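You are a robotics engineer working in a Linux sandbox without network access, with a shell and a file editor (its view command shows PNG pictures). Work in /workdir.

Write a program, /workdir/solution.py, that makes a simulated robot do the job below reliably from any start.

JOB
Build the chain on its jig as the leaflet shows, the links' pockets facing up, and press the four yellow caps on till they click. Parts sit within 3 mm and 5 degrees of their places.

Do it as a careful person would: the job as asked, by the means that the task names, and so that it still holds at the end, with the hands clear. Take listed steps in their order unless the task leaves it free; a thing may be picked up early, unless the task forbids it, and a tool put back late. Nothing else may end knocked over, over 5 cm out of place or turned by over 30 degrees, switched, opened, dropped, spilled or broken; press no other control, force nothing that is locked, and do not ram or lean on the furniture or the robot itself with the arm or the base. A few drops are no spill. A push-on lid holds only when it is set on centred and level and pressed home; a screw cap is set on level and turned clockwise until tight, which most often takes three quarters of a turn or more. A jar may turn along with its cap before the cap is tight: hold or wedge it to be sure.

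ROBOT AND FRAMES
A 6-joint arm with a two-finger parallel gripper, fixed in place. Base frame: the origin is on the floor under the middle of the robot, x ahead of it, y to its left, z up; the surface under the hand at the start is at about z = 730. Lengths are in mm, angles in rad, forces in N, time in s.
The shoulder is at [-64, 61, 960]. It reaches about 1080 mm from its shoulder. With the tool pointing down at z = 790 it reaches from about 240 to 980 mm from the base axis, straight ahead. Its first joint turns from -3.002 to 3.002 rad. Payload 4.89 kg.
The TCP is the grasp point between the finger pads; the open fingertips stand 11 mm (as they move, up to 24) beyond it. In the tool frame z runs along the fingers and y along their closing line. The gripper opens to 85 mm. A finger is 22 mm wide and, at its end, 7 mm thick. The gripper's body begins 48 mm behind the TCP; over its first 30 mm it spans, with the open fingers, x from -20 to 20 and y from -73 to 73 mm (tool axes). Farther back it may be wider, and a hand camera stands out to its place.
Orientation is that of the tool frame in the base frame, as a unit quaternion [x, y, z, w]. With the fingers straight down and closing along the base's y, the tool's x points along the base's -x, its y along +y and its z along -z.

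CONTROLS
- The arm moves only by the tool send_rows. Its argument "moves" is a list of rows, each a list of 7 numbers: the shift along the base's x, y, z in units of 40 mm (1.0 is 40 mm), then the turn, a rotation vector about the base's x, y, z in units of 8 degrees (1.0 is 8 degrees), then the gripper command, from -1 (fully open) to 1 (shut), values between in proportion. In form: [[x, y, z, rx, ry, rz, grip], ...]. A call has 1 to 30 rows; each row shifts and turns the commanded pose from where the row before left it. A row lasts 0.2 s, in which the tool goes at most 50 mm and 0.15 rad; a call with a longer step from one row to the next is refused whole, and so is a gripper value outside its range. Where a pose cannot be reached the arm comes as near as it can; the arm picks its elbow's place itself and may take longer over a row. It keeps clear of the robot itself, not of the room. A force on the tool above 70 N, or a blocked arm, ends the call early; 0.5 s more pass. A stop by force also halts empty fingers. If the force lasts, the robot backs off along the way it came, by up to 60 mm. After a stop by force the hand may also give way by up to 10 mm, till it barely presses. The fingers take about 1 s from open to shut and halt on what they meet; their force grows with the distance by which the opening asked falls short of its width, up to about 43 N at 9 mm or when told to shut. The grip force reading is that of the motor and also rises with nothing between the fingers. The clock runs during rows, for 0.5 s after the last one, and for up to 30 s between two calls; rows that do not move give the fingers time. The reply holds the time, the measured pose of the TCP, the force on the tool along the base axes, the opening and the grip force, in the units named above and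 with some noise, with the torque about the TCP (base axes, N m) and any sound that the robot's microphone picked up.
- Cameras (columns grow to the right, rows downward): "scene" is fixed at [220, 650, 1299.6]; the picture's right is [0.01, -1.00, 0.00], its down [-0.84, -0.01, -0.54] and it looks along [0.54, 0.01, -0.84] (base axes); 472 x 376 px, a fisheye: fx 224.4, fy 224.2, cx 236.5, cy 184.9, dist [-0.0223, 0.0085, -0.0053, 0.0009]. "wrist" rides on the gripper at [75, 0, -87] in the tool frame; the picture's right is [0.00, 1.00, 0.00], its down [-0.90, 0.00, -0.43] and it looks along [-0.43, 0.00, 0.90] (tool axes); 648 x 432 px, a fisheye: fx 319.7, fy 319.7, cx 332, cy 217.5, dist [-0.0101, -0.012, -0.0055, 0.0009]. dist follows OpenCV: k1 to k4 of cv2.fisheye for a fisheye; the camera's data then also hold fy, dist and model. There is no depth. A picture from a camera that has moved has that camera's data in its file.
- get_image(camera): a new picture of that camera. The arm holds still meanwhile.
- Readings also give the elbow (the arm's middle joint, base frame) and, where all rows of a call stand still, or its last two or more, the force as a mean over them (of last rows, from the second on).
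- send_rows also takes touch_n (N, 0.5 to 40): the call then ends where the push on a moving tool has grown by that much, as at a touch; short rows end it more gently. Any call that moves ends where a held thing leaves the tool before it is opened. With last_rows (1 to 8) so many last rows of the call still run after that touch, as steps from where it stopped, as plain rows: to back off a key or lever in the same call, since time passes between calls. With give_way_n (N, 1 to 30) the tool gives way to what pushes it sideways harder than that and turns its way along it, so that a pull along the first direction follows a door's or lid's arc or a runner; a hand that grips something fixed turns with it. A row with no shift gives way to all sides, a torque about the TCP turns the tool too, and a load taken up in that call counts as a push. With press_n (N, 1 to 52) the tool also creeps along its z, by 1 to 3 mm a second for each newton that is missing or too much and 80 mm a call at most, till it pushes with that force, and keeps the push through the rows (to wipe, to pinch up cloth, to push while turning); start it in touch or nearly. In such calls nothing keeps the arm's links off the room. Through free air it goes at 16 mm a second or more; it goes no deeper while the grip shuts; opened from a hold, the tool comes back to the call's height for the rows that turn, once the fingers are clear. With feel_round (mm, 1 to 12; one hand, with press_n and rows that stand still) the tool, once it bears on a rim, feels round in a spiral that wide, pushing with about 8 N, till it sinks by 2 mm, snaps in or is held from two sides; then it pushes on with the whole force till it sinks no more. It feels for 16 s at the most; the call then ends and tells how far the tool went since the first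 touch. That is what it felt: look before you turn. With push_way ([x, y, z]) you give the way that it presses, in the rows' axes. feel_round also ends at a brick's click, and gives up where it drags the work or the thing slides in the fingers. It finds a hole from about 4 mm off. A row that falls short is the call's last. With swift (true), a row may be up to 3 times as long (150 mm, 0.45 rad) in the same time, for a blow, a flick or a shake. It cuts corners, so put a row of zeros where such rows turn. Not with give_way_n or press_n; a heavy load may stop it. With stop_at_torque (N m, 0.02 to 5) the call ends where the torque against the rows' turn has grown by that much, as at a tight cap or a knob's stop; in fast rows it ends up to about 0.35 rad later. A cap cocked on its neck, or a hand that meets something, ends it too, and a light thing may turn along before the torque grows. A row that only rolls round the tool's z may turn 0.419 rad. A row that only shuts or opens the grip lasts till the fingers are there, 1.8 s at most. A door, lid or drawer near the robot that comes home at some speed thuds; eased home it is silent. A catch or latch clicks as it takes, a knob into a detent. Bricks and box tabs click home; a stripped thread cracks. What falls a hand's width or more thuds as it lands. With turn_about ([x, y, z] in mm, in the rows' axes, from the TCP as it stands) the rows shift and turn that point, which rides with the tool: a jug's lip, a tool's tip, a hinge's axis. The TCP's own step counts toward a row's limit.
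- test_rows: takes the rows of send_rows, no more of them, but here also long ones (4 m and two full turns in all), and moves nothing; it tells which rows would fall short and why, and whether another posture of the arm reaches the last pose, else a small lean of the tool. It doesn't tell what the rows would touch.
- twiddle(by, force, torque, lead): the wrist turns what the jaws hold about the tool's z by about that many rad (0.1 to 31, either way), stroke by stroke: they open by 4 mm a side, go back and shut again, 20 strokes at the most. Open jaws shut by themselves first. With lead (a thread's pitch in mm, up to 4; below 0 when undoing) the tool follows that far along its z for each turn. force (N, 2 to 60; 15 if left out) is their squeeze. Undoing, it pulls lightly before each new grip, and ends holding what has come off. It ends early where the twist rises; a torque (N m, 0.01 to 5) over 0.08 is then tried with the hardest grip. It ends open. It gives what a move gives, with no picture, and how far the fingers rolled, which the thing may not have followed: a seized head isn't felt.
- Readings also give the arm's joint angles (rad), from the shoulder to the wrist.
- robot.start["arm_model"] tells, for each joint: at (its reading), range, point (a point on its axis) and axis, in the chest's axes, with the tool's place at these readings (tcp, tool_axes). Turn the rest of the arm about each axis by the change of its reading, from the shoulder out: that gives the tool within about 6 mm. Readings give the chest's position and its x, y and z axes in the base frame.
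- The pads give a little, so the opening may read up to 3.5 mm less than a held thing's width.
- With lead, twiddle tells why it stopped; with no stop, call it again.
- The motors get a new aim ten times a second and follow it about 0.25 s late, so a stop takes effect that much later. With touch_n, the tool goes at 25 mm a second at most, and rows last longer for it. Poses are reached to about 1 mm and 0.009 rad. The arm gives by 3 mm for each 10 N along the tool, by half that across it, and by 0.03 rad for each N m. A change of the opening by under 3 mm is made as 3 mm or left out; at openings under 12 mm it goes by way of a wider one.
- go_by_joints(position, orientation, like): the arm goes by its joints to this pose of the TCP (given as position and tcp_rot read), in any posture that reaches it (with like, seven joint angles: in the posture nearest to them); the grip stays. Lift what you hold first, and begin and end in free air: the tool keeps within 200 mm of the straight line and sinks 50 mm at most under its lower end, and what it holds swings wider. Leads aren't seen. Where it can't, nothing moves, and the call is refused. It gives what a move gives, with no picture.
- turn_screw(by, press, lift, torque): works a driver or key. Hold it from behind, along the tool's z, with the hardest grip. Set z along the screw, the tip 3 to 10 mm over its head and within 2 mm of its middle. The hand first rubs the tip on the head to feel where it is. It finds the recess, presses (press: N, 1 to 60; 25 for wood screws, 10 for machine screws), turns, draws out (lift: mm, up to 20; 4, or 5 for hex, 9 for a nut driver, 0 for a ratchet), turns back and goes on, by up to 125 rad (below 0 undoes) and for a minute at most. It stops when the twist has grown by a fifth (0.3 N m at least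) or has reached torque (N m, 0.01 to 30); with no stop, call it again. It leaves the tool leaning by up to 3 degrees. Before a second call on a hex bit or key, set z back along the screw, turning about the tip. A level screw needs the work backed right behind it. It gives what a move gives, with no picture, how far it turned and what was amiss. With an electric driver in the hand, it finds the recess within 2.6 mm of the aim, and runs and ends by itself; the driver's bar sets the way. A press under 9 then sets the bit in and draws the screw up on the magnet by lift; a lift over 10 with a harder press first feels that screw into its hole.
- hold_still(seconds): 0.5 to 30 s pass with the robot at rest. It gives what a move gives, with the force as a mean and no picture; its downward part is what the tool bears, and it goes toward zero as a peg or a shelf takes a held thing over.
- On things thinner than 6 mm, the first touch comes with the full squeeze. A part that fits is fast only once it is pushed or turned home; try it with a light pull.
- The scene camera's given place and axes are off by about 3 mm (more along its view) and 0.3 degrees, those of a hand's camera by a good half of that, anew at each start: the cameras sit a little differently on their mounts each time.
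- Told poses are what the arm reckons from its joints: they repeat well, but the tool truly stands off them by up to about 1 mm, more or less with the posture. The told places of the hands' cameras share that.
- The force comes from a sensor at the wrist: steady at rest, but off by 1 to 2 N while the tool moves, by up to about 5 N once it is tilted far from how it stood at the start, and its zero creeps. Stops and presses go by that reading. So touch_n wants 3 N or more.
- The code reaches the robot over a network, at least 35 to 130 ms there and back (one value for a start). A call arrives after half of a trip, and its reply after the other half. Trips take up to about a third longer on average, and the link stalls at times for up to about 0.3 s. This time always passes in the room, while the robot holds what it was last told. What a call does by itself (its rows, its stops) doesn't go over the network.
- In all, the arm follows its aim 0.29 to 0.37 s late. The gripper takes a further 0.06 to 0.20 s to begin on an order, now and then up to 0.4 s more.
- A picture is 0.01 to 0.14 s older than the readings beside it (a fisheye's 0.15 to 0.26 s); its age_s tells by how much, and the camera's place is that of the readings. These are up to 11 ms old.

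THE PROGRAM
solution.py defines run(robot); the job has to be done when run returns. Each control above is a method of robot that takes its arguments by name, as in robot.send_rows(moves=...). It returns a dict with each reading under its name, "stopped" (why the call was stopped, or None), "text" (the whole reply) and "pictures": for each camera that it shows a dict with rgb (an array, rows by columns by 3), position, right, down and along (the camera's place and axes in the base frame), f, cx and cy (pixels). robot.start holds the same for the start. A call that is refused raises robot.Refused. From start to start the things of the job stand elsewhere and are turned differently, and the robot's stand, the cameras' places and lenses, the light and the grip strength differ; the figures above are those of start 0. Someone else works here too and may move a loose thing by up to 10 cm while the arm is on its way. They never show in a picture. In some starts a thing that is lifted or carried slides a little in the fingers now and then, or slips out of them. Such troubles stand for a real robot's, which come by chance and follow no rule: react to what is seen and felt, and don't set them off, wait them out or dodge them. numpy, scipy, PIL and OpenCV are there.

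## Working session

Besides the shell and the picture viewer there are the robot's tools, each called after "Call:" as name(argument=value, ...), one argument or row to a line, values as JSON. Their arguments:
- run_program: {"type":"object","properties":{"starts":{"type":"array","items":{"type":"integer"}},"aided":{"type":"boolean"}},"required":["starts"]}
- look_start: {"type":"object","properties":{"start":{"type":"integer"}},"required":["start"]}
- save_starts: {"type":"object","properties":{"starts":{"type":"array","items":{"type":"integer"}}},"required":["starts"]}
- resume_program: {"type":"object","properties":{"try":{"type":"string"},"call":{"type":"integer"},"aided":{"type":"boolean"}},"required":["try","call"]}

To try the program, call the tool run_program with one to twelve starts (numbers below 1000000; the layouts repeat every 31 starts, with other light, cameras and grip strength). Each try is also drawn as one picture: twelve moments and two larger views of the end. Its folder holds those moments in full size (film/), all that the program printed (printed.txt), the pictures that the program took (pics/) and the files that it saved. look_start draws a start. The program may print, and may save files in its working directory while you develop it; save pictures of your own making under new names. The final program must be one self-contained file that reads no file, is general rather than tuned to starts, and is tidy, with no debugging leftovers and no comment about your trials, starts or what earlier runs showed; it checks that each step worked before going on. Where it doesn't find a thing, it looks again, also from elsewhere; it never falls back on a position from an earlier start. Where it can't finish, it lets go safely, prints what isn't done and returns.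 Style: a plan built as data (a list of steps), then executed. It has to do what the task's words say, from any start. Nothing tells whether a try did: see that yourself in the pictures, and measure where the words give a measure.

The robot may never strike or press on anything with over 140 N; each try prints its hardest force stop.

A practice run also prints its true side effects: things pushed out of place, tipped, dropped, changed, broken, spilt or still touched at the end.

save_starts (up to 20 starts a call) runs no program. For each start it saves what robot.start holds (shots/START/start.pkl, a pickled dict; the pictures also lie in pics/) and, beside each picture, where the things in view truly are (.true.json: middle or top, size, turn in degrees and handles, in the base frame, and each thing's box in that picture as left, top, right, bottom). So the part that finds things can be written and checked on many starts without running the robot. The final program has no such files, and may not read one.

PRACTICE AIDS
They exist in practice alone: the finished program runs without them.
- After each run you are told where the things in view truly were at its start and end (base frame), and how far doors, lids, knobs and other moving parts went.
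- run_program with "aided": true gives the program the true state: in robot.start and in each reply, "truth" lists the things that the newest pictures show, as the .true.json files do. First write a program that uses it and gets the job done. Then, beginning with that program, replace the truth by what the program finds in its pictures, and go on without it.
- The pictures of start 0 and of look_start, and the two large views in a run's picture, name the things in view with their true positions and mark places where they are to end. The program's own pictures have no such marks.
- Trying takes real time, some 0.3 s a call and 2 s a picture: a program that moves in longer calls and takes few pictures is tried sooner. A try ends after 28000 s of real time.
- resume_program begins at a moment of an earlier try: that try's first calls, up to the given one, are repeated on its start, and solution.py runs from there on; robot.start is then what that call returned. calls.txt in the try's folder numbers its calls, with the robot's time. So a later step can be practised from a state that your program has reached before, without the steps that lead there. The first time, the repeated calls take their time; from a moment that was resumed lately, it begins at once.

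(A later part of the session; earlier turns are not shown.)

Call:
run_program(
  starts=[62,63,64,66,69,70,72,73,75,76,77,78],
)

```text
start 62: the program ran to its end; ended at 1329 s after 519 calls; force stops 0; side effects: roller on the floor; picture: runs/019_start62/film.png
truly, at the start (base frame, mm): chain pin middle [303.0, 629.0, 775.0], turned -45.0 degrees; chain pin middle [264.0, 668.0, 775.0], turned -45.0 degrees; chain pin middle [586.0, 346.0, 775.0], turned -45.0 degrees; chain pin middle [625.0, 307.0, 775.0], turned -45.0 degrees; blue link middle [279.0, 777.0, 750.0], turned -113.0 degrees; blue link middle [808.0, 436.0, 750.0], turned 39.0 degrees; blue link middle [447.0, 761.0, 750.0], turned -27.0 degrees; blue link middle [705.0, 469.0, 750.0], turned 149.0 degrees; red link middle [312.0, 899.0, 750.0], turned -35.0 degrees; bronze roller middle [380.0, 481.0, 744.0], turned 123.0 degrees; bronze roller middle [708.0, 200.0, 750.0], turned 10.0 degrees; pin cap middle [809.0, 290.0, 749.0], turned -119.0 degrees; pin cap middle [694.0, 383.0, 749.0], turned -84.0 degrees; pin cap middle [593.0, 600.0, 749.0], turned 145.0 degrees; pin cap middle [674.0, 558.0, 749.0], turned -136.0 degrees; chain jig middle [462.0, 505.0, 754.0], turned -45.0 degrees
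truly, at the end (base frame, mm): chain pin middle [390.0, 577.0, 791.0], turned 180.0 degrees; chain pin middle [535.0, 433.0, 791.0], turned 161.0 degrees; chain pin middle [486.0, 481.0, 791.0], turned 14.0 degrees; chain pin middle [438.0, 530.0, 791.0], turned 55.0 degrees; blue link middle [279.0, 777.0, 750.0], turned -113.0 degrees; blue link middle [808.0, 436.0, 750.0], turned 39.0 degrees; blue link middle [511.0, 457.0, 774.0], turned -135.0 degrees; blue link middle [414.0, 554.0, 774.0], turned 45.0 degrees; red link middle [312.0, 899.0, 750.0], turned -35.0 degrees; bronze roller middle [390.0, 578.0, 790.0], turned -46.0 degrees; pin cap middle [809.0, 290.0, 749.0], turned -119.0 degrees; pin cap middle [694.0, 383.0, 749.0], turned -84.0 degrees; pin cap middle [593.0, 600.0, 749.0], turned 145.0 degrees; pin cap middle [674.0, 558.0, 749.0], turned -136.0 degrees; chain kit board middle [530.0, 572.0, 740.0], turned -45.0 degrees; leaflet middle [717.0, 759.0, 863.0], turned -45.0 degrees
pin 2 into its socket: the pin slipped out of the fingers
pin 2 into its socket: the pin slipped out of the fingers
pin 3 into its socket: the pin slipped out of the fingers
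roller onto pin 1: the roller slipped out of the fingers
roller onto pin 1: the fingers missed the roller
roller onto pin 4: no roller can be seen and reached
roller onto pin 4: no roller can be seen and reached
roller onto pin 4: no roller can be seen and reached
roller onto pin 4: no roller can be seen and reached
Stopped: too many tries at: roller onto pin 4
Not done: roller onto pin 4
Not done: red link onto pins 2 and 3
Not done: upper blue link onto pins 1 and 2
Not done: upper blue link onto pins 3 and 4
Not done: cap onto pin 1
Not done: cap onto pin 2
Not done: cap onto pin 3
Not done: cap onto pin 4

start 63: the program ran to its end; ended at 789 s after 412 calls; force stops 0; side effects: none; picture: runs/019_start63/film.png
truly, at the start (base frame, mm): chain pin middle [303.0, 629.0, 775.0], turned -45.0 degrees; chain pin middle [264.0, 668.0, 775.0], turned -45.0 degrees; chain pin middle [586.0, 346.0, 775.0], turned -45.0 degrees; chain pin middle [625.0, 307.0, 775.0], turned -45.0 degrees; blue link middle [285.0, 828.0, 750.0], turned -134.0 degrees; blue link middle [754.0, 356.0, 750.0], turned 73.0 degrees; blue link middle [559.0, 684.0, 750.0], turned -90.0 degrees; blue link middle [730.0, 513.0, 750.0], turned 14.0 degrees; red link middle [392.0, 826.0, 750.0], turned -129.0 degrees; bronze roller middle [354.0, 438.0, 738.0], turned 100.0 degrees; bronze roller middle [454.0, 380.0, 738.0], turned 34.0 degrees; pin cap middle [837.0, 416.0, 749.0], turned 87.0 degrees; pin cap middle [860.0, 319.0, 739.0], turned 47.0 degrees; pin cap middle [455.0, 753.0, 749.0], turned 130.0 degrees; pin cap middle [347.0, 687.0, 749.0], turned 70.0 degrees; chain jig middle [462.0, 505.0, 754.0], turned -45.0 degrees
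truly, at the end (base frame, mm): blue link middle [511.0, 458.0, 806.0], turned 45.0 degrees; blue link middle [415.0, 554.0, 806.0], turned 45.0 degrees; blue link middle [415.0, 554.0, 774.0], turned -135.0 degrees; blue link middle [511.0, 457.0, 774.0], turned -135.0 degrees; red link middle [463.0, 506.0, 790.0], turned 45.0 degrees; bronze roller middle [535.0, 434.0, 790.0], turned 9.0 degrees; bronze roller middle [390.0, 578.0, 790.0], turned -40.0 degrees; pin cap middle [487.0, 482.0, 821.0], turned 25.0 degrees; pin cap middle [535.0, 433.0, 821.0], turned -51.0 degrees; pin cap middle [439.0, 529.0, 821.0], turned 24.0 degrees; pin cap middle [391.0, 578.0, 821.0], turned -29.0 degrees; chain jig middle [463.0, 505.0, 754.0], turned -45.0 degrees; chain kit board middle [530.0, 572.0, 740.0], turned -45.0 degrees; leaflet middle [719.0, 762.0, 863.0], turned -44.0 degrees

start 64: the program ran to its end; ended at 819 s after 427 calls; force stops 0; side effects: none; picture: runs/019_start64/film.png
truly, at the start (base frame, mm): chain pin middle [374.0, 629.0, 775.0], turned -45.0 degrees; chain pin middle [335.0, 668.0, 775.0], turned -45.0 degrees; chain pin middle [657.0, 346.0, 775.0], turned -45.0 degrees; chain pin middle [696.0, 307.0, 775.0], turned -45.0 degrees; blue link middle [351.0, 849.0, 750.0], turned 60.0 degrees; blue link middle [746.0, 394.0, 750.0], turned -13.0 degrees; blue link middle [602.0, 679.0, 750.0], turned -131.0 degrees; blue link middle [685.0, 557.0, 750.0], turned 135.0 degrees; red link middle [471.0, 835.0, 750.0], turned 65.0 degrees; bronze roller middle [212.0, 740.0, 750.0], turned 126.0 degrees; bronze roller middle [792.0, 263.0, 750.0], turned 51.0 degrees; pin cap middle [901.0, 411.0, 749.0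], turned 98.0 degrees; pin cap middle [865.0, 284.0, 749.0], turned -30.0 degrees; pin cap middle [753.0, 534.0, 749.0], turned -58.0 degrees; pin cap middle [596.0, 571.0, 749.0], turned -163.0 degrees; chain jig middle [533.0, 505.0, 754.0], turned -45.0 degrees
truly, at the end (base frame, mm): blue link middle [582.0, 457.0, 806.0], turned -135.0 degrees; blue link middle [486.0, 553.0, 806.0], turned -135.0 degrees; blue link middle [582.0, 457.0, 774.0], turned -135.0 degrees; blue link middle [486.0, 553.0, 774.0], turned 45.0 degrees; red link middle [534.0, 505.0, 790.0], turned 45.0 degrees; bronze roller middle [606.0, 433.0, 790.0], turned 5.0 degrees; bronze roller middle [462.0, 578.0, 790.0], turned -9.0 degrees; pin cap middle [558.0, 481.0, 821.0], turned 116.0 degrees; pin cap middle [606.0, 433.0, 821.0], turned -90.0 degrees; pin cap middle [510.0, 529.0, 821.0], turned -132.0 degrees; pin cap middle [462.0, 577.0, 821.0], turned 117.0 degrees; chain jig middle [533.0, 505.0, 754.0], turned -45.0 degrees; chain kit board middle [600.0, 572.0, 740.0], turned -45.0 degrees; leaflet middle [775.0, 775.0, 863.0], turned -45.0 degrees
red link onto pins 2 and 3: the red link slipped out of the fingers

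start 66: the program ran to its end; ended at 821 s after 437 calls; force stops 0; side effects: none; picture: runs/019_start66/film.png
truly, at the start (base frame, mm): chain pin middle [339.0, 664.0, 775.0], turned -45.0 degrees; chain pin middle [300.0, 703.0, 775.0], turned -45.0 degrees; chain pin middle [622.0, 381.0, 775.0], turned -45.0 degrees; chain pin middle [660.0, 342.0, 775.0], turned -45.0 degrees; blue link middle [379.0, 877.0, 750.0], turned -42.0 degrees; blue link middle [866.0, 392.0, 750.0], turned -48.0 degrees; blue link middle [480.0, 788.0, 750.0], turned 53.0 degrees; blue link middle [708.0, 605.0, 750.0], turned 17.0 degrees; red link middle [250.0, 879.0, 746.0], turned 152.0 degrees; bronze roller middle [371.0, 499.0, 738.0], turned 165.0 degrees; pin cap middle [800.0, 351.0, 749.0], turned -9.0 degrees; pin cap middle [431.0, 752.0, 749.0], turned -138.0 degrees; pin cap middle [608.0, 651.0, 749.0], turned 166.0 degrees; chain jig middle [498.0, 540.0, 754.0], turned -45.0 degrees; chain kit board middle [565.0, 607.0, 740.0], turned -45.0 degrees
truly, at the end (base frame, mm): blue link middle [450.0, 589.0, 806.0], turned -135.0 degrees; blue link middle [546.0, 493.0, 806.0], turned -135.0 degrees; blue link middle [546.0, 493.0, 774.0], turned -135.0 degrees; blue link middle [450.0, 589.0, 774.0], turned -135.0 degrees; red link middle [498.0, 541.0, 790.0], turned 45.0 degrees; bronze roller middle [426.0, 613.0, 790.0], turned 75.0 degrees; bronze roller middle [570.0, 469.0, 790.0], turned 10.0 degrees; pin cap middle [570.0, 469.0, 821.0], turned -155.0 degrees; pin cap middle [522.0, 517.0, 821.0], turned -67.0 degrees; pin cap middle [474.0, 565.0, 821.0], turned 116.0 degrees; pin cap middle [426.0, 613.0, 821.0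], turned 73.0 degrees; chain jig middle [498.0, 540.0, 754.0], turned -45.0 degrees; chain kit board middle [565.0, 607.0, 740.0], turned -45.0 degrees; leaflet middle [752.0, 795.0, 863.0], turned -45.0 degrees
red link onto pins 2 and 3: the fingers missed the red link

start 69: the program ran to its end; ended at 679 s after 368 calls; force stops 0; side effects: none; picture: runs/019_start69/film.png
truly, at the start (base frame, mm): chain pin middle [339.0, 593.0, 775.0], turned -45.0 degrees; chain pin middle [300.0, 632.0, 775.0], turned -45.0 degrees; chain pin middle [622.0, 310.0, 775.0], turned -45.0 degrees; chain pin middle [660.0, 272.0, 775.0], turned -45.0 degrees; blue link middle [467.0, 772.0, 750.0], turned -90.0 degrees; blue link middle [752.0, 342.0, 750.0], turned -45.0 degrees; blue link middle [551.0, 562.0, 750.0], turned 132.0 degrees; blue link middle [771.0, 468.0, 750.0], turned -103.0 degrees; red link middle [356.0, 703.0, 750.0], turned -138.0 degrees; bronze roller middle [212.0, 765.0, 744.0], turned -151.0 degrees; pin cap middle [888.0, 315.0, 749.0], turned 75.0 degrees; pin cap middle [844.0, 426.0, 749.0], turned 93.0 degrees; pin cap middle [695.0, 518.0, 749.0], turned -133.0 degrees; pin cap middle [704.0, 372.0, 749.0], turned 56.0 degrees; chain jig middle [498.0, 470.0, 754.0], turned -45.0 degrees; chain kit board middle [565.0, 537.0, 740.0], turned -45.0 degrees
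truly, at the end (base frame, mm): blue link middle [546.0, 422.0, 806.0], turned -135.0 degrees; blue link middle [450.0, 518.0, 806.0], turned -135.0 degrees; blue link middle [450.0, 518.0, 774.0], turned 45.0 degrees; blue link middle [546.0, 422.0, 774.0], turned -135.0 degrees; red link middle [498.0, 470.0, 790.0], turned 45.0 degrees; bronze roller middle [426.0, 542.0, 790.0], turned 28.0 degrees; bronze roller middle [570.0, 398.0, 790.0], turned -144.0 degrees; pin cap middle [570.0, 398.0, 821.0], turned 19.0 degrees; pin cap middle [522.0, 446.0, 821.0], turned 29.0 degrees; pin cap middle [426.0, 542.0, 821.0], turned 156.0 degrees; pin cap middle [474.0, 494.0, 821.0], turned -5.0 degrees; chain jig middle [498.0, 470.0, 754.0], turned -45.0 degrees; chain kit board middle [565.0, 537.0, 740.0], turned -45.0 degrees; leaflet middle [749.0, 733.0, 863.0], turned -46.0 degrees

start 70: the program ran to its end; ended at 780 s after 411 calls; force stops 0; side effects: none; picture: runs/019_start70/film.png
truly, at the start (base frame, mm): chain pin middle [339.0, 664.0, 775.0], turned -45.0 degrees; chain pin middle [300.0, 703.0, 775.0], turned -45.0 degrees; chain pin middle [621.0, 381.0, 775.0], turned -45.0 degrees; blue link middle [359.0, 776.0, 750.0], turned 59.0 degrees; blue link middle [870.0, 424.0, 750.0], turned 52.0 degrees; blue link middle [704.0, 622.0, 750.0], turned -163.0 degrees; blue link middle [635.0, 522.0, 750.0], turned 29.0 degrees; red link middle [284.0, 870.0, 750.0], turned 27.0 degrees; bronze roller middle [227.0, 687.0, 738.0], turned -156.0 degrees; pin cap middle [788.0, 354.0, 749.0], turned -144.0 degrees; pin cap middle [858.0, 319.0, 737.0], turned -151.0 degrees; pin cap middle [589.0, 690.0, 749.0],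 turned -69.0 degrees; pin cap middle [462.0, 760.0, 749.0], turned 66.0 degrees; chain jig middle [498.0, 540.0, 754.0], turned -45.0 degrees; chain kit board middle [565.0, 608.0, 740.0], turned -45.0 degrees
truly, at the end (base frame, mm): blue link middle [450.0, 589.0, 806.0], turned -135.0 degrees; blue link middle [546.0, 493.0, 806.0], turned 45.0 degrees; blue link middle [450.0, 589.0, 774.0], turned 45.0 degrees; blue link middle [546.0, 493.0, 774.0], turned -135.0 degrees; red link middle [498.0, 541.0, 790.0], turned -135.0 degrees; bronze roller middle [570.0, 469.0, 790.0], turned 99.0 degrees; bronze roller middle [426.0, 613.0, 790.0], turned 126.0 degrees; pin cap middle [522.0, 517.0, 821.0], turned 156.0 degrees; pin cap middle [570.0, 469.0, 821.0], turned -153.0 degrees; pin cap middle [426.0, 613.0, 821.0], turned -157.0 degrees; pin cap middle [474.0, 565.0, 821.0], turned -36.0 degrees; chain jig middle [498.0, 540.0, 754.0], turned -45.0 degrees; chain kit board middle [565.0, 608.0, 740.0], turned -45.0 degrees; leaflet middle [752.0, 795.0, 863.0], turned -45.0 degrees
lower blue link onto pins 1 and 2: the fingers met something on their way to the blue link

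start 72: the program ran to its end; ended at 761 s after 421 calls; force stops 0; side effects: none; picture: runs/019_start72/film.png
truly, at the start (base frame, mm): chain pin middle [374.0, 699.0, 775.0], turned -45.0 degrees; chain pin middle [335.0, 738.0, 775.0], turned -45.0 degrees; chain pin middle [657.0, 417.0, 775.0], turned -45.0 degrees; chain pin middle [696.0, 378.0, 775.0], turned -45.0 degrees; blue link middle [387.0, 926.0, 750.0], turned -141.0 degrees; blue link middle [815.0, 377.0, 750.0], turned 159.0 degrees; blue link middle [677.0, 581.0, 750.0], turned -26.0 degrees; blue link middle [767.0, 520.0, 750.0], turned -100.0 degrees; red link middle [321.0, 864.0, 750.0], turned -111.0 degrees; bronze roller middle [388.0, 583.0, 738.0], turned -148.0 degrees; bronze roller middle [620.0, 371.0, 738.0], turned 17.0 degrees; pin cap middle [901.0, 484.0, 749.0], turned 40.0 degrees; pin cap middle [875.0, 530.0, 749.0], turned -17.0 degrees; pin cap middle [404.0, 764.0, 749.0], turned -105.0 degrees; pin cap middle [541.0, 767.0, 749.0], turned 22.0 degrees; chain jig middle [533.0, 576.0, 754.0], turned -45.0 degrees
truly, at the end (base frame, mm): blue link middle [582.0, 528.0, 806.0], turned 45.0 degrees; blue link middle [486.0, 624.0, 806.0], turned 45.0 degrees; blue link middle [485.0, 624.0, 774.0], turned -135.0 degrees; blue link middle [581.0, 528.0, 774.0], turned -135.0 degrees; red link middle [534.0, 577.0, 790.0], turned -135.0 degrees; bronze roller middle [461.0, 649.0, 790.0], turned 121.0 degrees; bronze roller middle [606.0, 504.0, 790.0], turned -73.0 degrees; pin cap middle [606.0, 504.0, 821.0], turned -113.0 degrees; pin cap middle [558.0, 552.0, 821.0], turned 177.0 degrees; pin cap middle [509.0, 601.0, 821.0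], turned 154.0 degrees; pin cap middle [461.0, 648.0, 821.0], turned -67.0 degrees; chain jig middle [533.0, 576.0, 754.0], turned -45.0 degrees; chain kit board middle [600.0, 643.0, 740.0], turned -45.0 degrees; leaflet middle [761.0, 864.0, 863.0], turned -44.0 degrees

start 73: the program ran to its end; ended at 1048 s after 524 calls; force stops 0; side effects: none; picture: runs/019_start73/film.png
truly, at the start (base frame, mm): chain pin middle [303.0, 699.0, 775.0], turned -45.0 degrees; chain pin middle [264.0, 738.0, 775.0], turned -45.0 degrees; chain pin middle [586.0, 417.0, 775.0], turned -45.0 degrees; chain pin middle [625.0, 378.0, 775.0], turned -45.0 degrees; blue link middle [307.0, 871.0, 750.0], turned -114.0 degrees; blue link middle [805.0, 348.0, 749.0], turned -113.0 degrees; blue link middle [586.0, 690.0, 750.0], turned -101.0 degrees; blue link middle [520.0, 802.0, 750.0], turned 64.0 degrees; red link middle [392.0, 903.0, 750.0], turned 46.0 degrees; bronze roller middle [480.0, 425.0, 738.0], turned 154.0 degrees; pin cap middle [798.0, 453.0, 749.0], turned 70.0 degrees; pin cap middle [381.0, 794.0, 749.0], turned 67.0 degrees; pin cap middle [515.0, 726.0, 749.0], turned 79.0 degrees
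truly, at the end (base frame, mm): blue link middle [415.0, 624.0, 806.0], turned -135.0 degrees; blue link middle [511.0, 528.0, 806.0], turned -135.0 degrees; blue link middle [415.0, 624.0, 774.0], turned 45.0 degrees; blue link middle [511.0, 528.0, 774.0], turned -135.0 degrees; red link middle [463.0, 576.0, 790.0], turned -135.0 degrees; bronze roller middle [535.0, 504.0, 790.0], turned -119.0 degrees; bronze roller middle [391.0, 649.0, 790.0], turned 78.0 degrees; pin cap middle [535.0, 504.0, 821.0], turned 135.0 degrees; pin cap middle [487.0, 552.0, 821.0], turned -9.0 degrees; pin cap middle [438.0, 600.0, 821.0], turned -35.0 degrees; pin cap middle [391.0, 648.0, 821.0], turned -13.0 degrees; chain jig middle [462.0, 576.0, 754.0], turned -45.0 degrees; chain kit board middle [530.0, 643.0, 740.0], turned -45.0 degrees; leaflet middle [712.0, 846.0, 863.0], turned -45.0 degrees
lower blue link onto pins 1 and 2: the fingers missed the blue link
lower blue link onto pins 1 and 2: the blue link slipped out of the fingers
red link onto pins 2 and 3: the red link slipped out of the fingers

start 75: the program ran to its end; ended at 982 s after 506 calls; force stops 0; side effects: none; picture: runs/019_start75/film.png
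truly, at the start (base frame, mm): chain pin middle [445.0, 629.0, 775.0], turned -45.0 degrees; chain pin middle [406.0, 668.0, 775.0], turned -45.0 degrees; chain pin middle [728.0, 346.0, 775.0], turned -45.0 degrees; chain pin middle [767.0, 307.0, 775.0], turned -45.0 degrees; blue link middle [490.0, 776.0, 750.0], turned -45.0 degrees; blue link middle [941.0, 258.0, 746.0], turned -58.0 degrees; blue link middle [613.0, 640.0, 750.0], turned -35.0 degrees; blue link middle [791.0, 380.0, 750.0], turned 93.0 degrees; red link middle [487.0, 885.0, 750.0], turned -55.0 degrees; bronze roller middle [346.0, 586.0, 738.0], turned 173.0 degrees; bronze roller middle [832.0, 208.0, 750.0], turned 171.0 degrees; pin cap middle [681.0, 623.0, 749.0], turned -165.0 degrees; pin cap middle [733.0, 624.0, 749.0], turned 130.0 degrees
truly, at the end (base frame, mm): blue link middle [556.0, 553.0, 806.0], turned -135.0 degrees; blue link middle [653.0, 457.0, 806.0], turned -135.0 degrees; blue link middle [556.0, 553.0, 774.0], turned -135.0 degrees; blue link middle [652.0, 457.0, 774.0], turned 45.0 degrees; red link middle [604.0, 505.0, 790.0], turned -135.0 degrees; bronze roller middle [532.0, 578.0, 790.0], turned 83.0 degrees; bronze roller middle [677.0, 433.0, 790.0], turned 26.0 degrees; pin cap middle [628.0, 481.0, 821.0], turned -78.0 degrees; pin cap middle [677.0, 433.0, 821.0], turned 97.0 degrees; pin cap middle [532.0, 577.0, 821.0], turned 117.0 degrees; pin cap middle [580.0, 529.0, 821.0], turned 59.0 degrees; chain jig middle [604.0, 505.0, 754.0], turned -45.0 degrees; chain kit board middle [671.0, 572.0, 740.0], turned -45.0 degrees; leaflet middle [858.0, 759.0, 863.0], turned -45.0 degrees
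roller onto pin 4: the roller has swung in the fingers
roller onto pin 4: the roller slipped out of the fingers
red link onto pins 2 and 3: the red link slipped out of the fingers

start 76: the program ran to its end; ended at 767 s after 421 calls; force stops 0; side effects: none; picture: runs/019_start76/film.png
truly, at the start (base frame, mm): chain pin middle [339.0, 664.0, 775.0], turned -45.0 degrees; chain pin middle [300.0, 703.0, 775.0], turned -45.0 degrees; chain pin middle [622.0, 381.0, 775.0], turned -45.0 degrees; chain pin middle [660.0, 342.0, 775.0], turned -45.0 degrees; blue link middle [389.0, 764.0, 750.0], turned 34.0 degrees; blue link middle [902.0, 404.0, 750.0], turned -152.0 degrees; blue link middle [508.0, 692.0, 750.0], turned -60.0 degrees; blue link middle [574.0, 618.0, 750.0], turned 140.0 degrees; red link middle [376.0, 904.0, 750.0], turned -42.0 degrees; bronze roller middle [262.0, 602.0, 738.0], turned -19.0 degrees; bronze roller middle [678.0, 243.0, 738.0], turned 146.0 degrees; pin cap middle [744.0, 461.0, 749.0], turned -78.0 degrees; pin cap middle [554.0, 761.0, 749.0], turned -14.0 degrees; pin cap middle [647.0, 661.0, 749.0], turned -118.0 degrees; chain jig middle [498.0, 540.0, 754.0], turned -45.0 degrees
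truly, at the end (base frame, mm): blue link middle [450.0, 588.0, 806.0], turned -135.0 degrees; blue link middle [547.0, 492.0, 806.0], turned -135.0 degrees; blue link middle [547.0, 492.0, 774.0], turned -135.0 degrees; blue link middle [450.0, 589.0, 774.0], turned 45.0 degrees; red link middle [498.0, 541.0, 790.0], turned -135.0 degrees; bronze roller middle [571.0, 468.0, 790.0], turned 58.0 degrees; pin cap middle [523.0, 517.0, 821.0], turned -155.0 degrees; pin cap middle [570.0, 468.0, 821.0], turned 83.0 degrees; pin cap middle [474.0, 565.0, 821.0], turned -108.0 degrees; pin cap middle [426.0, 613.0, 821.0], turned 156.0 degrees; chain jig middle [498.0, 540.0, 754.0], turned -45.0 degrees; chain kit board middle [565.0, 607.0, 740.0], turned -45.0 degrees; leaflet middle [752.0, 795.0, 863.0], turned -45.0 degrees
cap onto pin 1: the fingers missed the cap

start 77: the program ran to its end; ended at 737 s after 402 calls; force stops 0; side effects: none; picture: runs/019_start77/film.png
truly, at the start (base frame, mm): chain pin middle [233.0, 629.0, 775.0], turned -45.0 degrees; chain pin middle [194.0, 668.0, 775.0], turned -45.0 degrees; chain pin middle [515.0, 346.0, 775.0], turned -45.0 degrees; chain pin middle [554.0, 307.0, 775.0], turned -45.0 degrees; blue link middle [339.0, 819.0, 750.0], turned -45.0 degrees; blue link middle [806.0, 372.0, 750.0], turned -135.0 degrees; blue link middle [479.0, 560.0, 750.0], turned -166.0 degrees; blue link middle [595.0, 470.0, 750.0], turned 35.0 degrees; red link middle [234.0, 750.0, 750.0], turned -9.0 degrees; bronze roller middle [98.0, 771.0, 750.0], turned 162.0 degrees; pin cap middle [389.0, 801.0, 749.0], turned -153.0 degrees
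truly, at the end (base frame, mm): blue link middle [344.0, 553.0, 806.0], turned -135.0 degrees; blue link middle [441.0, 457.0, 806.0], turned -135.0 degrees; blue link middle [344.0, 554.0, 774.0], turned 45.0 degrees; blue link middle [440.0, 457.0, 774.0], turned 45.0 degrees; red link middle [392.0, 506.0, 790.0], turned -135.0 degrees; bronze roller middle [465.0, 433.0, 790.0], turned 42.0 degrees; pin cap middle [416.0, 481.0, 821.0], turned 28.0 degrees; pin cap middle [464.0, 433.0, 821.0], turned 115.0 degrees; pin cap middle [368.0, 529.0, 821.0], turned 29.0 degrees; pin cap middle [320.0, 578.0, 821.0], turned 61.0 degrees; chain jig middle [392.0, 505.0, 754.0], turned -45.0 degrees; chain kit board middle [459.0, 572.0, 740.0], turned -45.0 degrees; leaflet middle [671.0, 747.0, 863.0], turned -45.0 degrees
cap onto pin 2: the cap can't be made out in the fingers

start 78: the program ran to its end; ended at 767 s after 435 calls; force stops 0; side effects: none; picture: runs/019_start78/film.png
truly, at the start (base frame, mm): chain pin middle [268.0, 664.0, 775.0], turned -45.0 degrees; chain pin middle [229.0, 703.0, 775.0], turned -45.0 degrees; chain pin middle [551.0, 381.0, 775.0], turned -45.0 degrees; chain pin middle [590.0, 342.0, 775.0], turned -45.0 degrees; blue link middle [201.0, 899.0, 745.0], turned -54.0 degrees; blue link middle [682.0, 413.0, 750.0], turned -45.0 degrees; blue link middle [349.0, 745.0, 750.0], turned -45.0 degrees; blue link middle [631.0, 623.0, 750.0], turned 45.0 degrees; red link middle [307.0, 851.0, 750.0], turned -41.0 degrees; bronze roller middle [235.0, 643.0, 750.0], turned -154.0 degrees; bronze roller middle [648.0, 202.0, 738.0], turned -56.0 degrees; pin cap middle [774.0, 365.0, 749.0], turned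 138.0 degrees; pin cap middle [848.0, 381.0, 737.0], turned -39.0 degrees; pin cap middle [509.0, 672.0, 749.0], turned 78.0 degrees; pin cap middle [416.0, 714.0, 749.0], turned 168.0 degrees; chain jig middle [427.0, 540.0, 754.0], turned -45.0 degrees
truly, at the end (base frame, mm): blue link middle [476.0, 493.0, 806.0], turned -135.0 degrees; blue link middle [379.0, 589.0, 806.0], turned -135.0 degrees; blue link middle [379.0, 589.0, 774.0], turned -135.0 degrees; blue link middle [475.0, 493.0, 774.0], turned 45.0 degrees; red link middle [427.0, 541.0, 790.0], turned -135.0 degrees; bronze roller middle [355.0, 613.0, 790.0], turned 116.0 degrees; bronze roller middle [500.0, 469.0, 790.0], turned -146.0 degrees; pin cap middle [451.0, 517.0, 821.0], turned 76.0 degrees; pin cap middle [500.0, 469.0, 821.0], turned -148.0 degrees; pin cap middle [355.0, 613.0, 821.0], turned -15.0 degrees; pin cap middle [403.0, 565.0, 821.0], turned 94.0 degrees; chain jig middle [427.0, 540.0, 754.0], turned -45.0 degrees; chain kit board middle [494.0, 608.0, 740.0], turned -45.0 degrees; leaflet middle [699.0, 781.0, 863.0], turned -46.0 degrees
cap onto pin 4: the fingers missed the cap
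cap onto pin 4: the cap slipped out of the fingers
```

```bash
cd /workdir && ls runs | tail -20 && wc -l src/*.py
```

```text
017_start5
017_start6
018_start25
018_start27
018_start28
018_start34
018_start40
018_start43
019_start62
019_start63
019_start64
019_start66
019_start69
019_start70
019_start72
019_start73
019_start75
019_start76
019_start77
019_start78
  233 src/1_kit.py
  222 src/2_vision.py
  276 src/3_find.py
  156 src/4_arm.py
  160 src/5_plan.py
  450 src/6_job.py
 1497 total
```

```bash
cd /workdir && ls runs/019_start62 | head -30 && cat runs/019_start62/printed.txt | head -40 && grep -n "slipped\|missed" runs/019_start62/log.txt | head
```

```text
calls.txt
film
film.png
log.txt
pics
printed.txt
solution.py
v001.pkl
v002.pkl
v003.pkl
v004.pkl
v005.pkl
v006.pkl
v007.pkl
v008.pkl
v009.pkl
v010.pkl
v011.pkl
v012.pkl
v013.pkl
v014.pkl
v015.pkl
v016.pkl
v017.pkl
v018.pkl
v019.pkl
v020.pkl
v021.pkl
v022.pkl
v023.pkl
pin 2 into its socket: the pin slipped out of the fingers
pin 2 into its socket: the pin slipped out of the fingers
pin 3 into its socket: the pin slipped out of the fingers
roller onto pin 1: the roller slipped out of the fingers
roller onto pin 1: the fingers missed the roller
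roller onto pin 4: no roller can be seen and reached
roller onto pin 4: no roller can be seen and reached
roller onto pin 4: no roller can be seen and reached
roller onto pin 4: no roller can be seen and reached
Stopped: too many tries at: roller onto pin 4
Not done: roller onto pin 4
Not done: red link onto pins 2 and 3
Not done: upper blue link onto pins 1 and 2
Not done: upper blue link onto pins 3 and 4
Not done: cap onto pin 1
Not done: cap onto pin 2
Not done: cap onto pin 3
Not done: cap onto pin 4
73:>> pin 2 into its socket: the pin slipped out of the fingers
144:>> pin 2 into its socket: the pin slipped out of the fingers
252:>> pin 3 into its socket: the pin slipped out of the fingers
463:>> roller onto pin 1: the roller slipped out of the fingers
497:>> roller onto pin 1: the fingers missed the roller
```

```bash
cd /workdir && sed -n 425,560p runs/019_start62/log.txt | cut -c1-260
```

```text
      c311 t819 n2 d[  0.1   0.2 -52.2] {'touch_n': 8} -> [-192.1  170.1   36.2] w45.9 F[-0.5, 0.5, -0.3] 
      c312 t820 n2 d[0. 0. 0.]  -> [-192.2  170.    36.4] w45.9 F[-0.1, 0.5, 0.1] 
      c313 t822 n1 d[ -0.   -0.3 -35.3] {'touch_n': 6} -> [-192.3  170.2    0.8] w45.9 F[0.1, 0.1, -0.1] 
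      c314 t824 n2 d[0. 0. 0.]  -> [-192.3  170.2    1. ] w31.5 F[-0.2, -0.2, 1.1] mean force: [0.07, 0.02, 0.27]
  = pick [ 0.5 -0.  16.8] pitch 0.0 roll -0.0
      c315 t830 n30 d[ 117.2 -251.7  100.8]  -> [ 69.4  74.1 101.9] w31.5 F[0.3, 0.6, -1.3] 
      c316 t831 n1 d[0. 0. 0.]  -> [ 69.2  74.2 101.9] w31.5 F[0.5, 0.7, -1.2] mean force: [0.3, 0.63, -1.17]
      c317 pic v076
  = inspect sup 0.84 [ 0.2 -0.  17.3] pitch 0.2 roll -0.0 
      c318 t833 n3 d[-53.1 -51.8   0.4]  -> [ 68.2  -0.4 102.3] w31.5 F[0.4, -0.1, -1.8] 
      c319 t834 n1 d[  0.3   0.3 -15. ] {'touch_n': 6} -> [68.2 -0.2 87.2] w31.5 F[0.1, 0.0, -1.6] 
      c320 t837 n7 d[ 0.   0.  -9.9] {'touch_n': 8} -> [68.3  0.5 77.8] w31.5 F[-0.2, 0.0, -1.5] 
      c321 t840 n2 d[  0.    0.  -55.5] {'touch_n': 6} -> [68.2  0.4 25.4] w31.5 F[0.4, -0.3, -1.2] stopped in row 2: TOUCH
  let_go blue link[67.8  0.4  8.1]T0
      c322 t841 n2 d[0. 0. 0.]  -> [68.2  0.4 25.6] w45.9 F[0.6, -0.4, 0.1] mean force: [0.47, -0.35, -0.27]
      c323 t842 n2 d[ 0.3 -0.2 35. ]  -> [68.1  0.9 60.3] w45.9 F[-0.3, 0.2, 0.4] 
      c324 t844 n2 d[ 0.   0.  38.4]  -> [68.1  0.9 98.6] w45.9 F[0.2, 0.2, -0.3] 
      c325 t845 n2 d[0. 0. 0.]  -> [68.   1.  98.5] w85.2 F[0.1, 0.4, -0.4] mean force: [0.13, 0.26, -0.36]
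      c326 t846 n2 d[0. 0. 0.]  -> [68.   1.  98.5] w85.2 F[0.0, 0.1, -0.2] mean force: [0.12, 0.27, -0.37]
      c327 t850 n13 d[-41.7  54.5  16.5]  -> [  0.4   9.6 115.4] w85.2 F[0.5, 0.2, -0.5] 
      c328 pic v077
  = in_place True blue link-68 n1 off [-0.7  0.3 -0.5] sup 0.76 tint 0.96
  = in_place True blue link68 n1 off [ 0.3  0.4 -0.6] sup 0.76 tint 0.95
  work_on ===== roller onto pin 1 real 1402
  measure roller[-42.1 -75.  -21.8]T34
      c329 t852 n3 d[-30.9 -63.6 -25.2]  -> [ 24.2 -58.   90.6] w85.2 F[0.3, 0.3, -0.1] 
      c330 pic v078
      c331 t853 n5 d[-88.6  96.   -0.4]  -> [-106.4  -52.2   90.2] w85.2 F[0.4, -0.8, 0.2] 
      c332 pic v079
  = measure True roller[-41.8 -75.3 -21.4]T33
  pick pitch 33 roll -2 open 42 tool [-41.8 -84.9  -6.9] held [-0.  -0.  17.5] pitch 0.0 roll 0.0 rest None
      c333 t856 n6 d[  9.  -82.4   2. ]  -> [ -41.8 -104.4   91.8] w85.2 F[0.6, -1.5, -0.1] 
      c334 t858 n2 d[0. 0. 0.]  -> [ -41.7 -104.4   91.6] w42.3 F[0.7, -1.4, -0.3] mean force: [0.46, -1.22, -0.19]
      c335 t861 n2 d[  0.1   0.3 -69.3] {'touch_n': 8} -> [ -41.8 -104.3   22.6] w42.3 F[-0.1, -1.2, -0.5] 
      c336 t863 n1 d[ 13.7  13.7 -29.5] {'touch_n': 6} -> [-42.1 -84.9  -6.6] w42.3 F[-0.3, -1.6, 0.4] 
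      c337 t865 n2 d[0. 0. 0.]  -> [-42.2 -85.   -6.6] w26.7 F[-0.3, -1.6, 0.4] mean force: [-0.01, -1.62, 0.44]
  = pick [ 0.1 -0.  17.7] pitch 0.0 roll 0.0
      c338 t867 n19 d[-35.2  49.3 109.3]  -> [-43.2 -83.8 106.4] w0.0 F[0.4, -1.5, -0.4] stopped in row 5: the held thing left the tool; the commanded pose is now the measured one
>> roller onto pin 1: the roller slipped out of the fingers
      c339 t868 n2 d[0. 0. 0.]  -> [-43.2 -83.9 106.3] w0.0 F[0.4, -2.1, -0.3] mean force: [0.35, -2.09, -0.26] heard: thud
      c340 t870 n2 d[0. 0. 0.]  -> [-43.2 -83.8 106.3] w85.2 F[0.3, -2.0, -0.4] mean force: [0.36, -2.19, -0.31] heard: thud
      c341 t872 n6 d[79.6 72.8 29.7]  -> [-38.4  23.7 135.6] w85.2 F[-0.1, -0.4, -1.3] 
      c342 pic v080
      c343 t874 n5 d[-97.2  86.2   0.4]  -> [-168.5   15.7  135.8] w85.2 F[0.1, -0.3, 0.1] 
      c344 pic v081
  = in_place False roller-102 n2 off [ 0.6 -0.9 -0.1] sup 0.13 tint 0.00
      c345 t877 n2 d[0. 0. 0.]  -> [-168.2   15.7  135.8] w85.2 F[0.0, -0.4, 0.2] mean force: [0.17, -0.4, 0.04]
      c346 t879 n6 d[ 115.  -122.9  -20.8]  -> [  0.1  10.5 115.1] w85.2 F[0.4, 0.3, 0.3] 
      c347 pic v082
  = in_place True blue link-68 n1 off [-1.   0.5 -0.5] sup 0.75 tint 0.96
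  = in_place True blue link68 n1 off [ 0.3  0.8 -0.5] sup 0.78 tint 0.95
      c348 t882 n9 d[-162.4  223.6  119.2]  -> [-272.5   53.2  234.7] w85.2 F[-0.3, 1.2, -0.3] 
      c349 pic v083
      c350 t884 n8 d[ 184.1 -183.1   -0.4]  -> [-12.8  53.5 233.4] w85.2 F[-0.4, 0.1, 0.4] 
      c351 pic v084
      c352 t887 n8 d[ 184.1 -183.5    0.9]  -> [247.5  54.1 235.1] w85.2 F[-0.1, 1.0, -0.1] 
      c353 pic v085
  = survey 8 blue link[294.  196.5 -16. ]T0 blue link[-322.1   62.9  -16. ]T0 red link[-385.6  172.2  -16. ]T0 cap[112.5 187.1 -17. ]T0 cap[398.4  93.3 -17. ]T0 cap[ 25.3 160.1 -17. ]T0 cap[250.7  78.  -17. ]T0 roller[390.1 -42.  -16. ]T0
  work_on ===== roller onto pin 1 real 1465
  measure roller[390.1 -42.  -16. ]T0
      c354 t902 n6 d[  11.3 -104.3 -139.1]  -> [329.1 -11.9  95. ] w85.2 F[-0.9, -0.2, -0.2] 
      c355 pic v086
      c356 t904 n5 d[  76.1 -105.5    1. ]  -> [457.6 -32.4  96.4] w85.2 F[-0.1, 0.6, 0.0] 
      c357 pic v087
  = measure True roller[389.2 -42.6 -16. ]T0
  pick pitch 0 roll 6 open 42 tool [389.2 -42.6   1.5] held [ 0.  -0.  17.5] pitch -0.0 roll -0.0 rest None
      c358 t906 n7 d[-55.6  41.1  -8.4]  -> [388.8 -42.6  88.1] w85.2 F[0.2, 0.1, 0.0] 
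      c359 t908 n2 d[0. 0. 0.]  -> [388.9 -42.7  88.1] w42.0 F[0.0, 0.0, 0.1] mean force: [-0.05, 0.19, 0.06]
      c360 t911 n2 d[  0.3  -0.2 -51.7] {'touch_n': 8} -> [389.1 -42.5  36. ] w42.0 F[0.1, 0.2, -0.1] 
      c361 t913 n1 d[  0.   -0.2 -34.6] {'touch_n': 6} -> [389.  -43.    1.7] w42.0 F[-0.2, -0.5, 0.6] 
      c362 t915 n2 d[0. 0. 0.]  -> [389.1 -43.    1.8] w0.0 F[-0.3, -0.3, 0.6] mean force: [-0.36, -0.45, 0.55]
      c363 t917 n2 d[0. 0. 0.]  -> [389.  -43.    1.8] w42.0 F[-0.3, -0.3, 0.6] mean force: [-0.36, -0.43, 0.57]
>> roller onto pin 1: the fingers missed the roller
      c364 t918 n4 d[ 0.   0.  97.4]  -> [389.3 -43.   99.2] w42.0 F[0.2, 0.4, -0.1] 
      c365 t920 n2 d[0. 0. 0.]  -> [389.3 -43.   99.1] w85.2 F[-0.1, 0.3, -0.2] mean force: [-0.01, 0.19, -0.11]
      c366 t924 n13 d[-255.2  349.7   36.9]  -> [-38.7  23.7 136.5] w85.2 F[0.5, 0.7, 0.4] 
      c367 pic v088
      c368 t926 n5 d[-97.   86.   -0.5]  -> [-167.7   15.2  135.5] w85.2 F[-0.1, 0.2, 0.1] 
      c369 pic v089
  = in_place False roller-102 n2 off [0.3 0.5 0. ] sup 0.14 tint 0.00
      c370 t929 n2 d[0. 0. 0.]  -> [-167.4   15.4  135.5] w85.2 F[-0.1, 0.2, 0.1] mean force: [-0.16, 0.15, 0.03]
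      c371 t931 n6 d[ 114.6 -122.1  -20.5]  -> [ -0.2  10.8 115.6] w85.2 F[0.0, 0.6, 0.2] 
      c372 pic v090
  = in_place True blue link-68 n1 off [-0.8  0.2 -0.5] sup 0.76 tint 0.97
  = in_place True blue link68 n1 off [ 0.4  0.5 -0.6] sup 0.75 tint 0.95
      c373 t934 n9 d[-116.3  217.1  118.7]  -> [-236.4   80.8  233.2] w85.2 F[-0.3, 0.6, -0.3] 
      c374 pic v091
      c375 t936 n8 d[ 185.2 -183.2    1.1]  -> [ 25.3  83.2 235.3] w85.2 F[0.2, 1.2, 0.1] 
      c376 pic v092
      c377 t938 n8 d[ 182.3 -183.7   -1. ]  -> [283.8  82.1 234.1] w85.2 F[0.9, 0.4, 0.4] 
      c378 pic v093
  = survey 8 blue link[293.9 196.6 -16. ]T0 blue link[-322.1   63.   -16. ]T0 red link[-385.2  172.1  -16. ]T0 roller[334.9  10.  -16. ]T0 cap[112.5 187.1 -17. ]T0 cap[398.2  93.4 -17. ]T0 cap[ 25.3 160.1 -17. ]T0 cap[250.5  78.1 -17. ]T0
  work_on ===== roller onto pin 1 real 1537
  measure roller[334.9  10.  -16. ]T0
      c379 t955 n5 d[ -43.6  -25.5 -138.1]  -> [270.9  32.5  96.9] w85.2 F[0.1, 0.0, -0.4] 
      c380 pic v094
      c381 t957 n5 d[ 87.8 -95.9  -0.9]  -> [400.6  26.5  95.8] w85.2 F[-0.1, 0.3, 0.3] 
      c382 pic v095
  = measure True roller[334.3   9.6 -16. ]T0
  pick pitch 0 roll -3 open 42 tool [334.3   9.6   1.5] held [-0.  -0.  17.5] pitch -0.0 roll -0.0 rest None
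      c383 t960 n6 d[-58.9  34.9  -7.8]  -> [334.2  10.   88. ] w85.2 F[0.5, 0.1, 0.4] 
      c384 t961 n2 d[0. 0. 0.]  -> [334.3   9.9  87.9] w42.3 F[0.4, 0.1, 0.7] mean force: [0.37, 0.17, 0.51]
      c385 t964 n2 d[ -0.3  -0.2 -51.5] {'touch_n': 8} -> [334.2   9.9  36.2] w42.3 F[0.8, -0.2, 0.3] 
      c386 t966 n1 d[ -0.2  -0.2 -34.8] {'touch_n': 6} -> [334.1   9.6   1.3] w42.3 F[-0.1, 0.2, 1.1] 
      c387 t968 n2 d[0. 0. 0.]  -> [334.1   9.6   1.4] w27.9 F[0.0, 0.3, 1.1] mean force: [0.04, 0.25, 1.12]
  = pick [-0.1 -0.  17.3] pitch -0.0 roll -0.0
      c388 t972 n19 d[-262.3  354.6  100.9]  -> [-102.1   75.   102.8] w27.9 F[0.5, 0.6, -0.9] 
      c389 pic v096
  = inspect sup 0.68 [-0.   0.  17.6] pitch 0.8 roll -0.0 
      c390 t974 n3 d[-52.8 -53.2  -0.2]  -> [-100.9    0.4  102.4] w27.9 F[0.1, 0.4, -1.2] 
      c391 t976 n1 d[ -0.9   0.4 -14.8] {'touch_n': 6} -> [-102.1    0.1   87.4] w27.9 F[-0.4, -0.4, -0.4] 
      c392 t978 n7 d[ 0.   0.  -9.8] {'touch_n': 8} -> [-102.    -0.5   77.7] w27.9 F[0.2, 0.4, -0.3] 
      c393 t980 n1 d[  0.    0.  -39.1] {'touch_n': 6} -> [-102.1    0.    41.2] w27.9 F[-0.4, -0.4, 1.0] stopped in row 1: TOUCH
  let_go roller[-102.2   -0.    23.6]T0
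      c394 t982 n2 d[0. 0. 0.]  -> [-102.1    0.    41.2] w42.0 F[-0.2, -0.2, 0.8] mean force: [-0.34, -0.2, 0.84]
      c395 t983 n2 d[ 0.3 -0.1 35. ]  -> [-102.1   -0.3   75.9] w42.0 F[0.2, 0.2, -0.3] 
      c396 t984 n2 d[ 0.   0.  23.3]  -> [-102.3   -0.5   99.6] w42.0 F[0.3, 0.2, 0.5] 
      c397 t986 n2 d[0. 0. 0.]  -> [-102.3   -0.4   99.6] w85.2 F[0.3, 0.2, 0.6] mean force: [0.33, 0.21, 0.51]
      c398 t987 n2 d[0. 0. 0.]  -> [-102.3   -0.3   99.6] w85.2 F[0.3, 0.1, 0.5] mean force: [0.34, 0.19, 0.48]
      c399 t991 n16 d[ 79.7 -65.   15.4]  -> [ -0.   10.9 114.5] w85.2 F[0.4, 0.5, -0.4] 
      c400 pic v097
  = in_place True blue link68 n1 off [ 0.2  0.6 -0.5] sup 0.77 tint 0.95
  = in_place True roller-102 n1 off [-0.7  0.3 -0. ] sup 0.78 tint 0.68
  work_on ===== roller onto pin 4 real 1600
      c401 t994 n10 d[-146.1  253.1  119.8]  -> [-282.1   85.8  234.4] w85.2 F[1.2, 1.2, -0.7] 
      c402 pic v098
      c403 t996 n8 d[ 184.4 -183.1   -0.1]  -> [-22.   86.6 234.2] w85.2 F[-0.5, 1.2, -0.5] 
      c404 pic v099
      c405 t999 n8 d[ 183.7 -183.6    0.1]  -> [237.5  86.8 234.3] w85.2 F[0.7, 1.0, 0.9] 
      c406 pic v100
  = survey 7 blue link[294.  196.4 -16. ]T0 blue link[-321.8   62.7  -16. ]T0 red link[-385.1  171.9  -16. ]T0 cap[112.6 186.9 -17. ]T0 cap[ 25.4 159.8 -17. ]T0 cap[398.1  93.3 -17. ]T0 cap[250.7  78.  -17. ]T0
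      c407 t1019 n17 d[-421.4  392.    -0. ]  -> [-337.9   66.3  234.1] w85.2 F[0.8, 0.2, -0.2] 
      c408 pic v101
      c409 t1022 n7 d[-168.3 -120.9    0.2]  -> [-372.3 -138.8  234. ] w85.2 F[0.9, 0.7, -0.2] 
      c410 pic v102
      c411 t1025 n12 d[ 269.8 -268.8    0.3]  -> [   8.5 -138.1  234.4] w85.2 F[0.2, 0.5, 0.5] 
```

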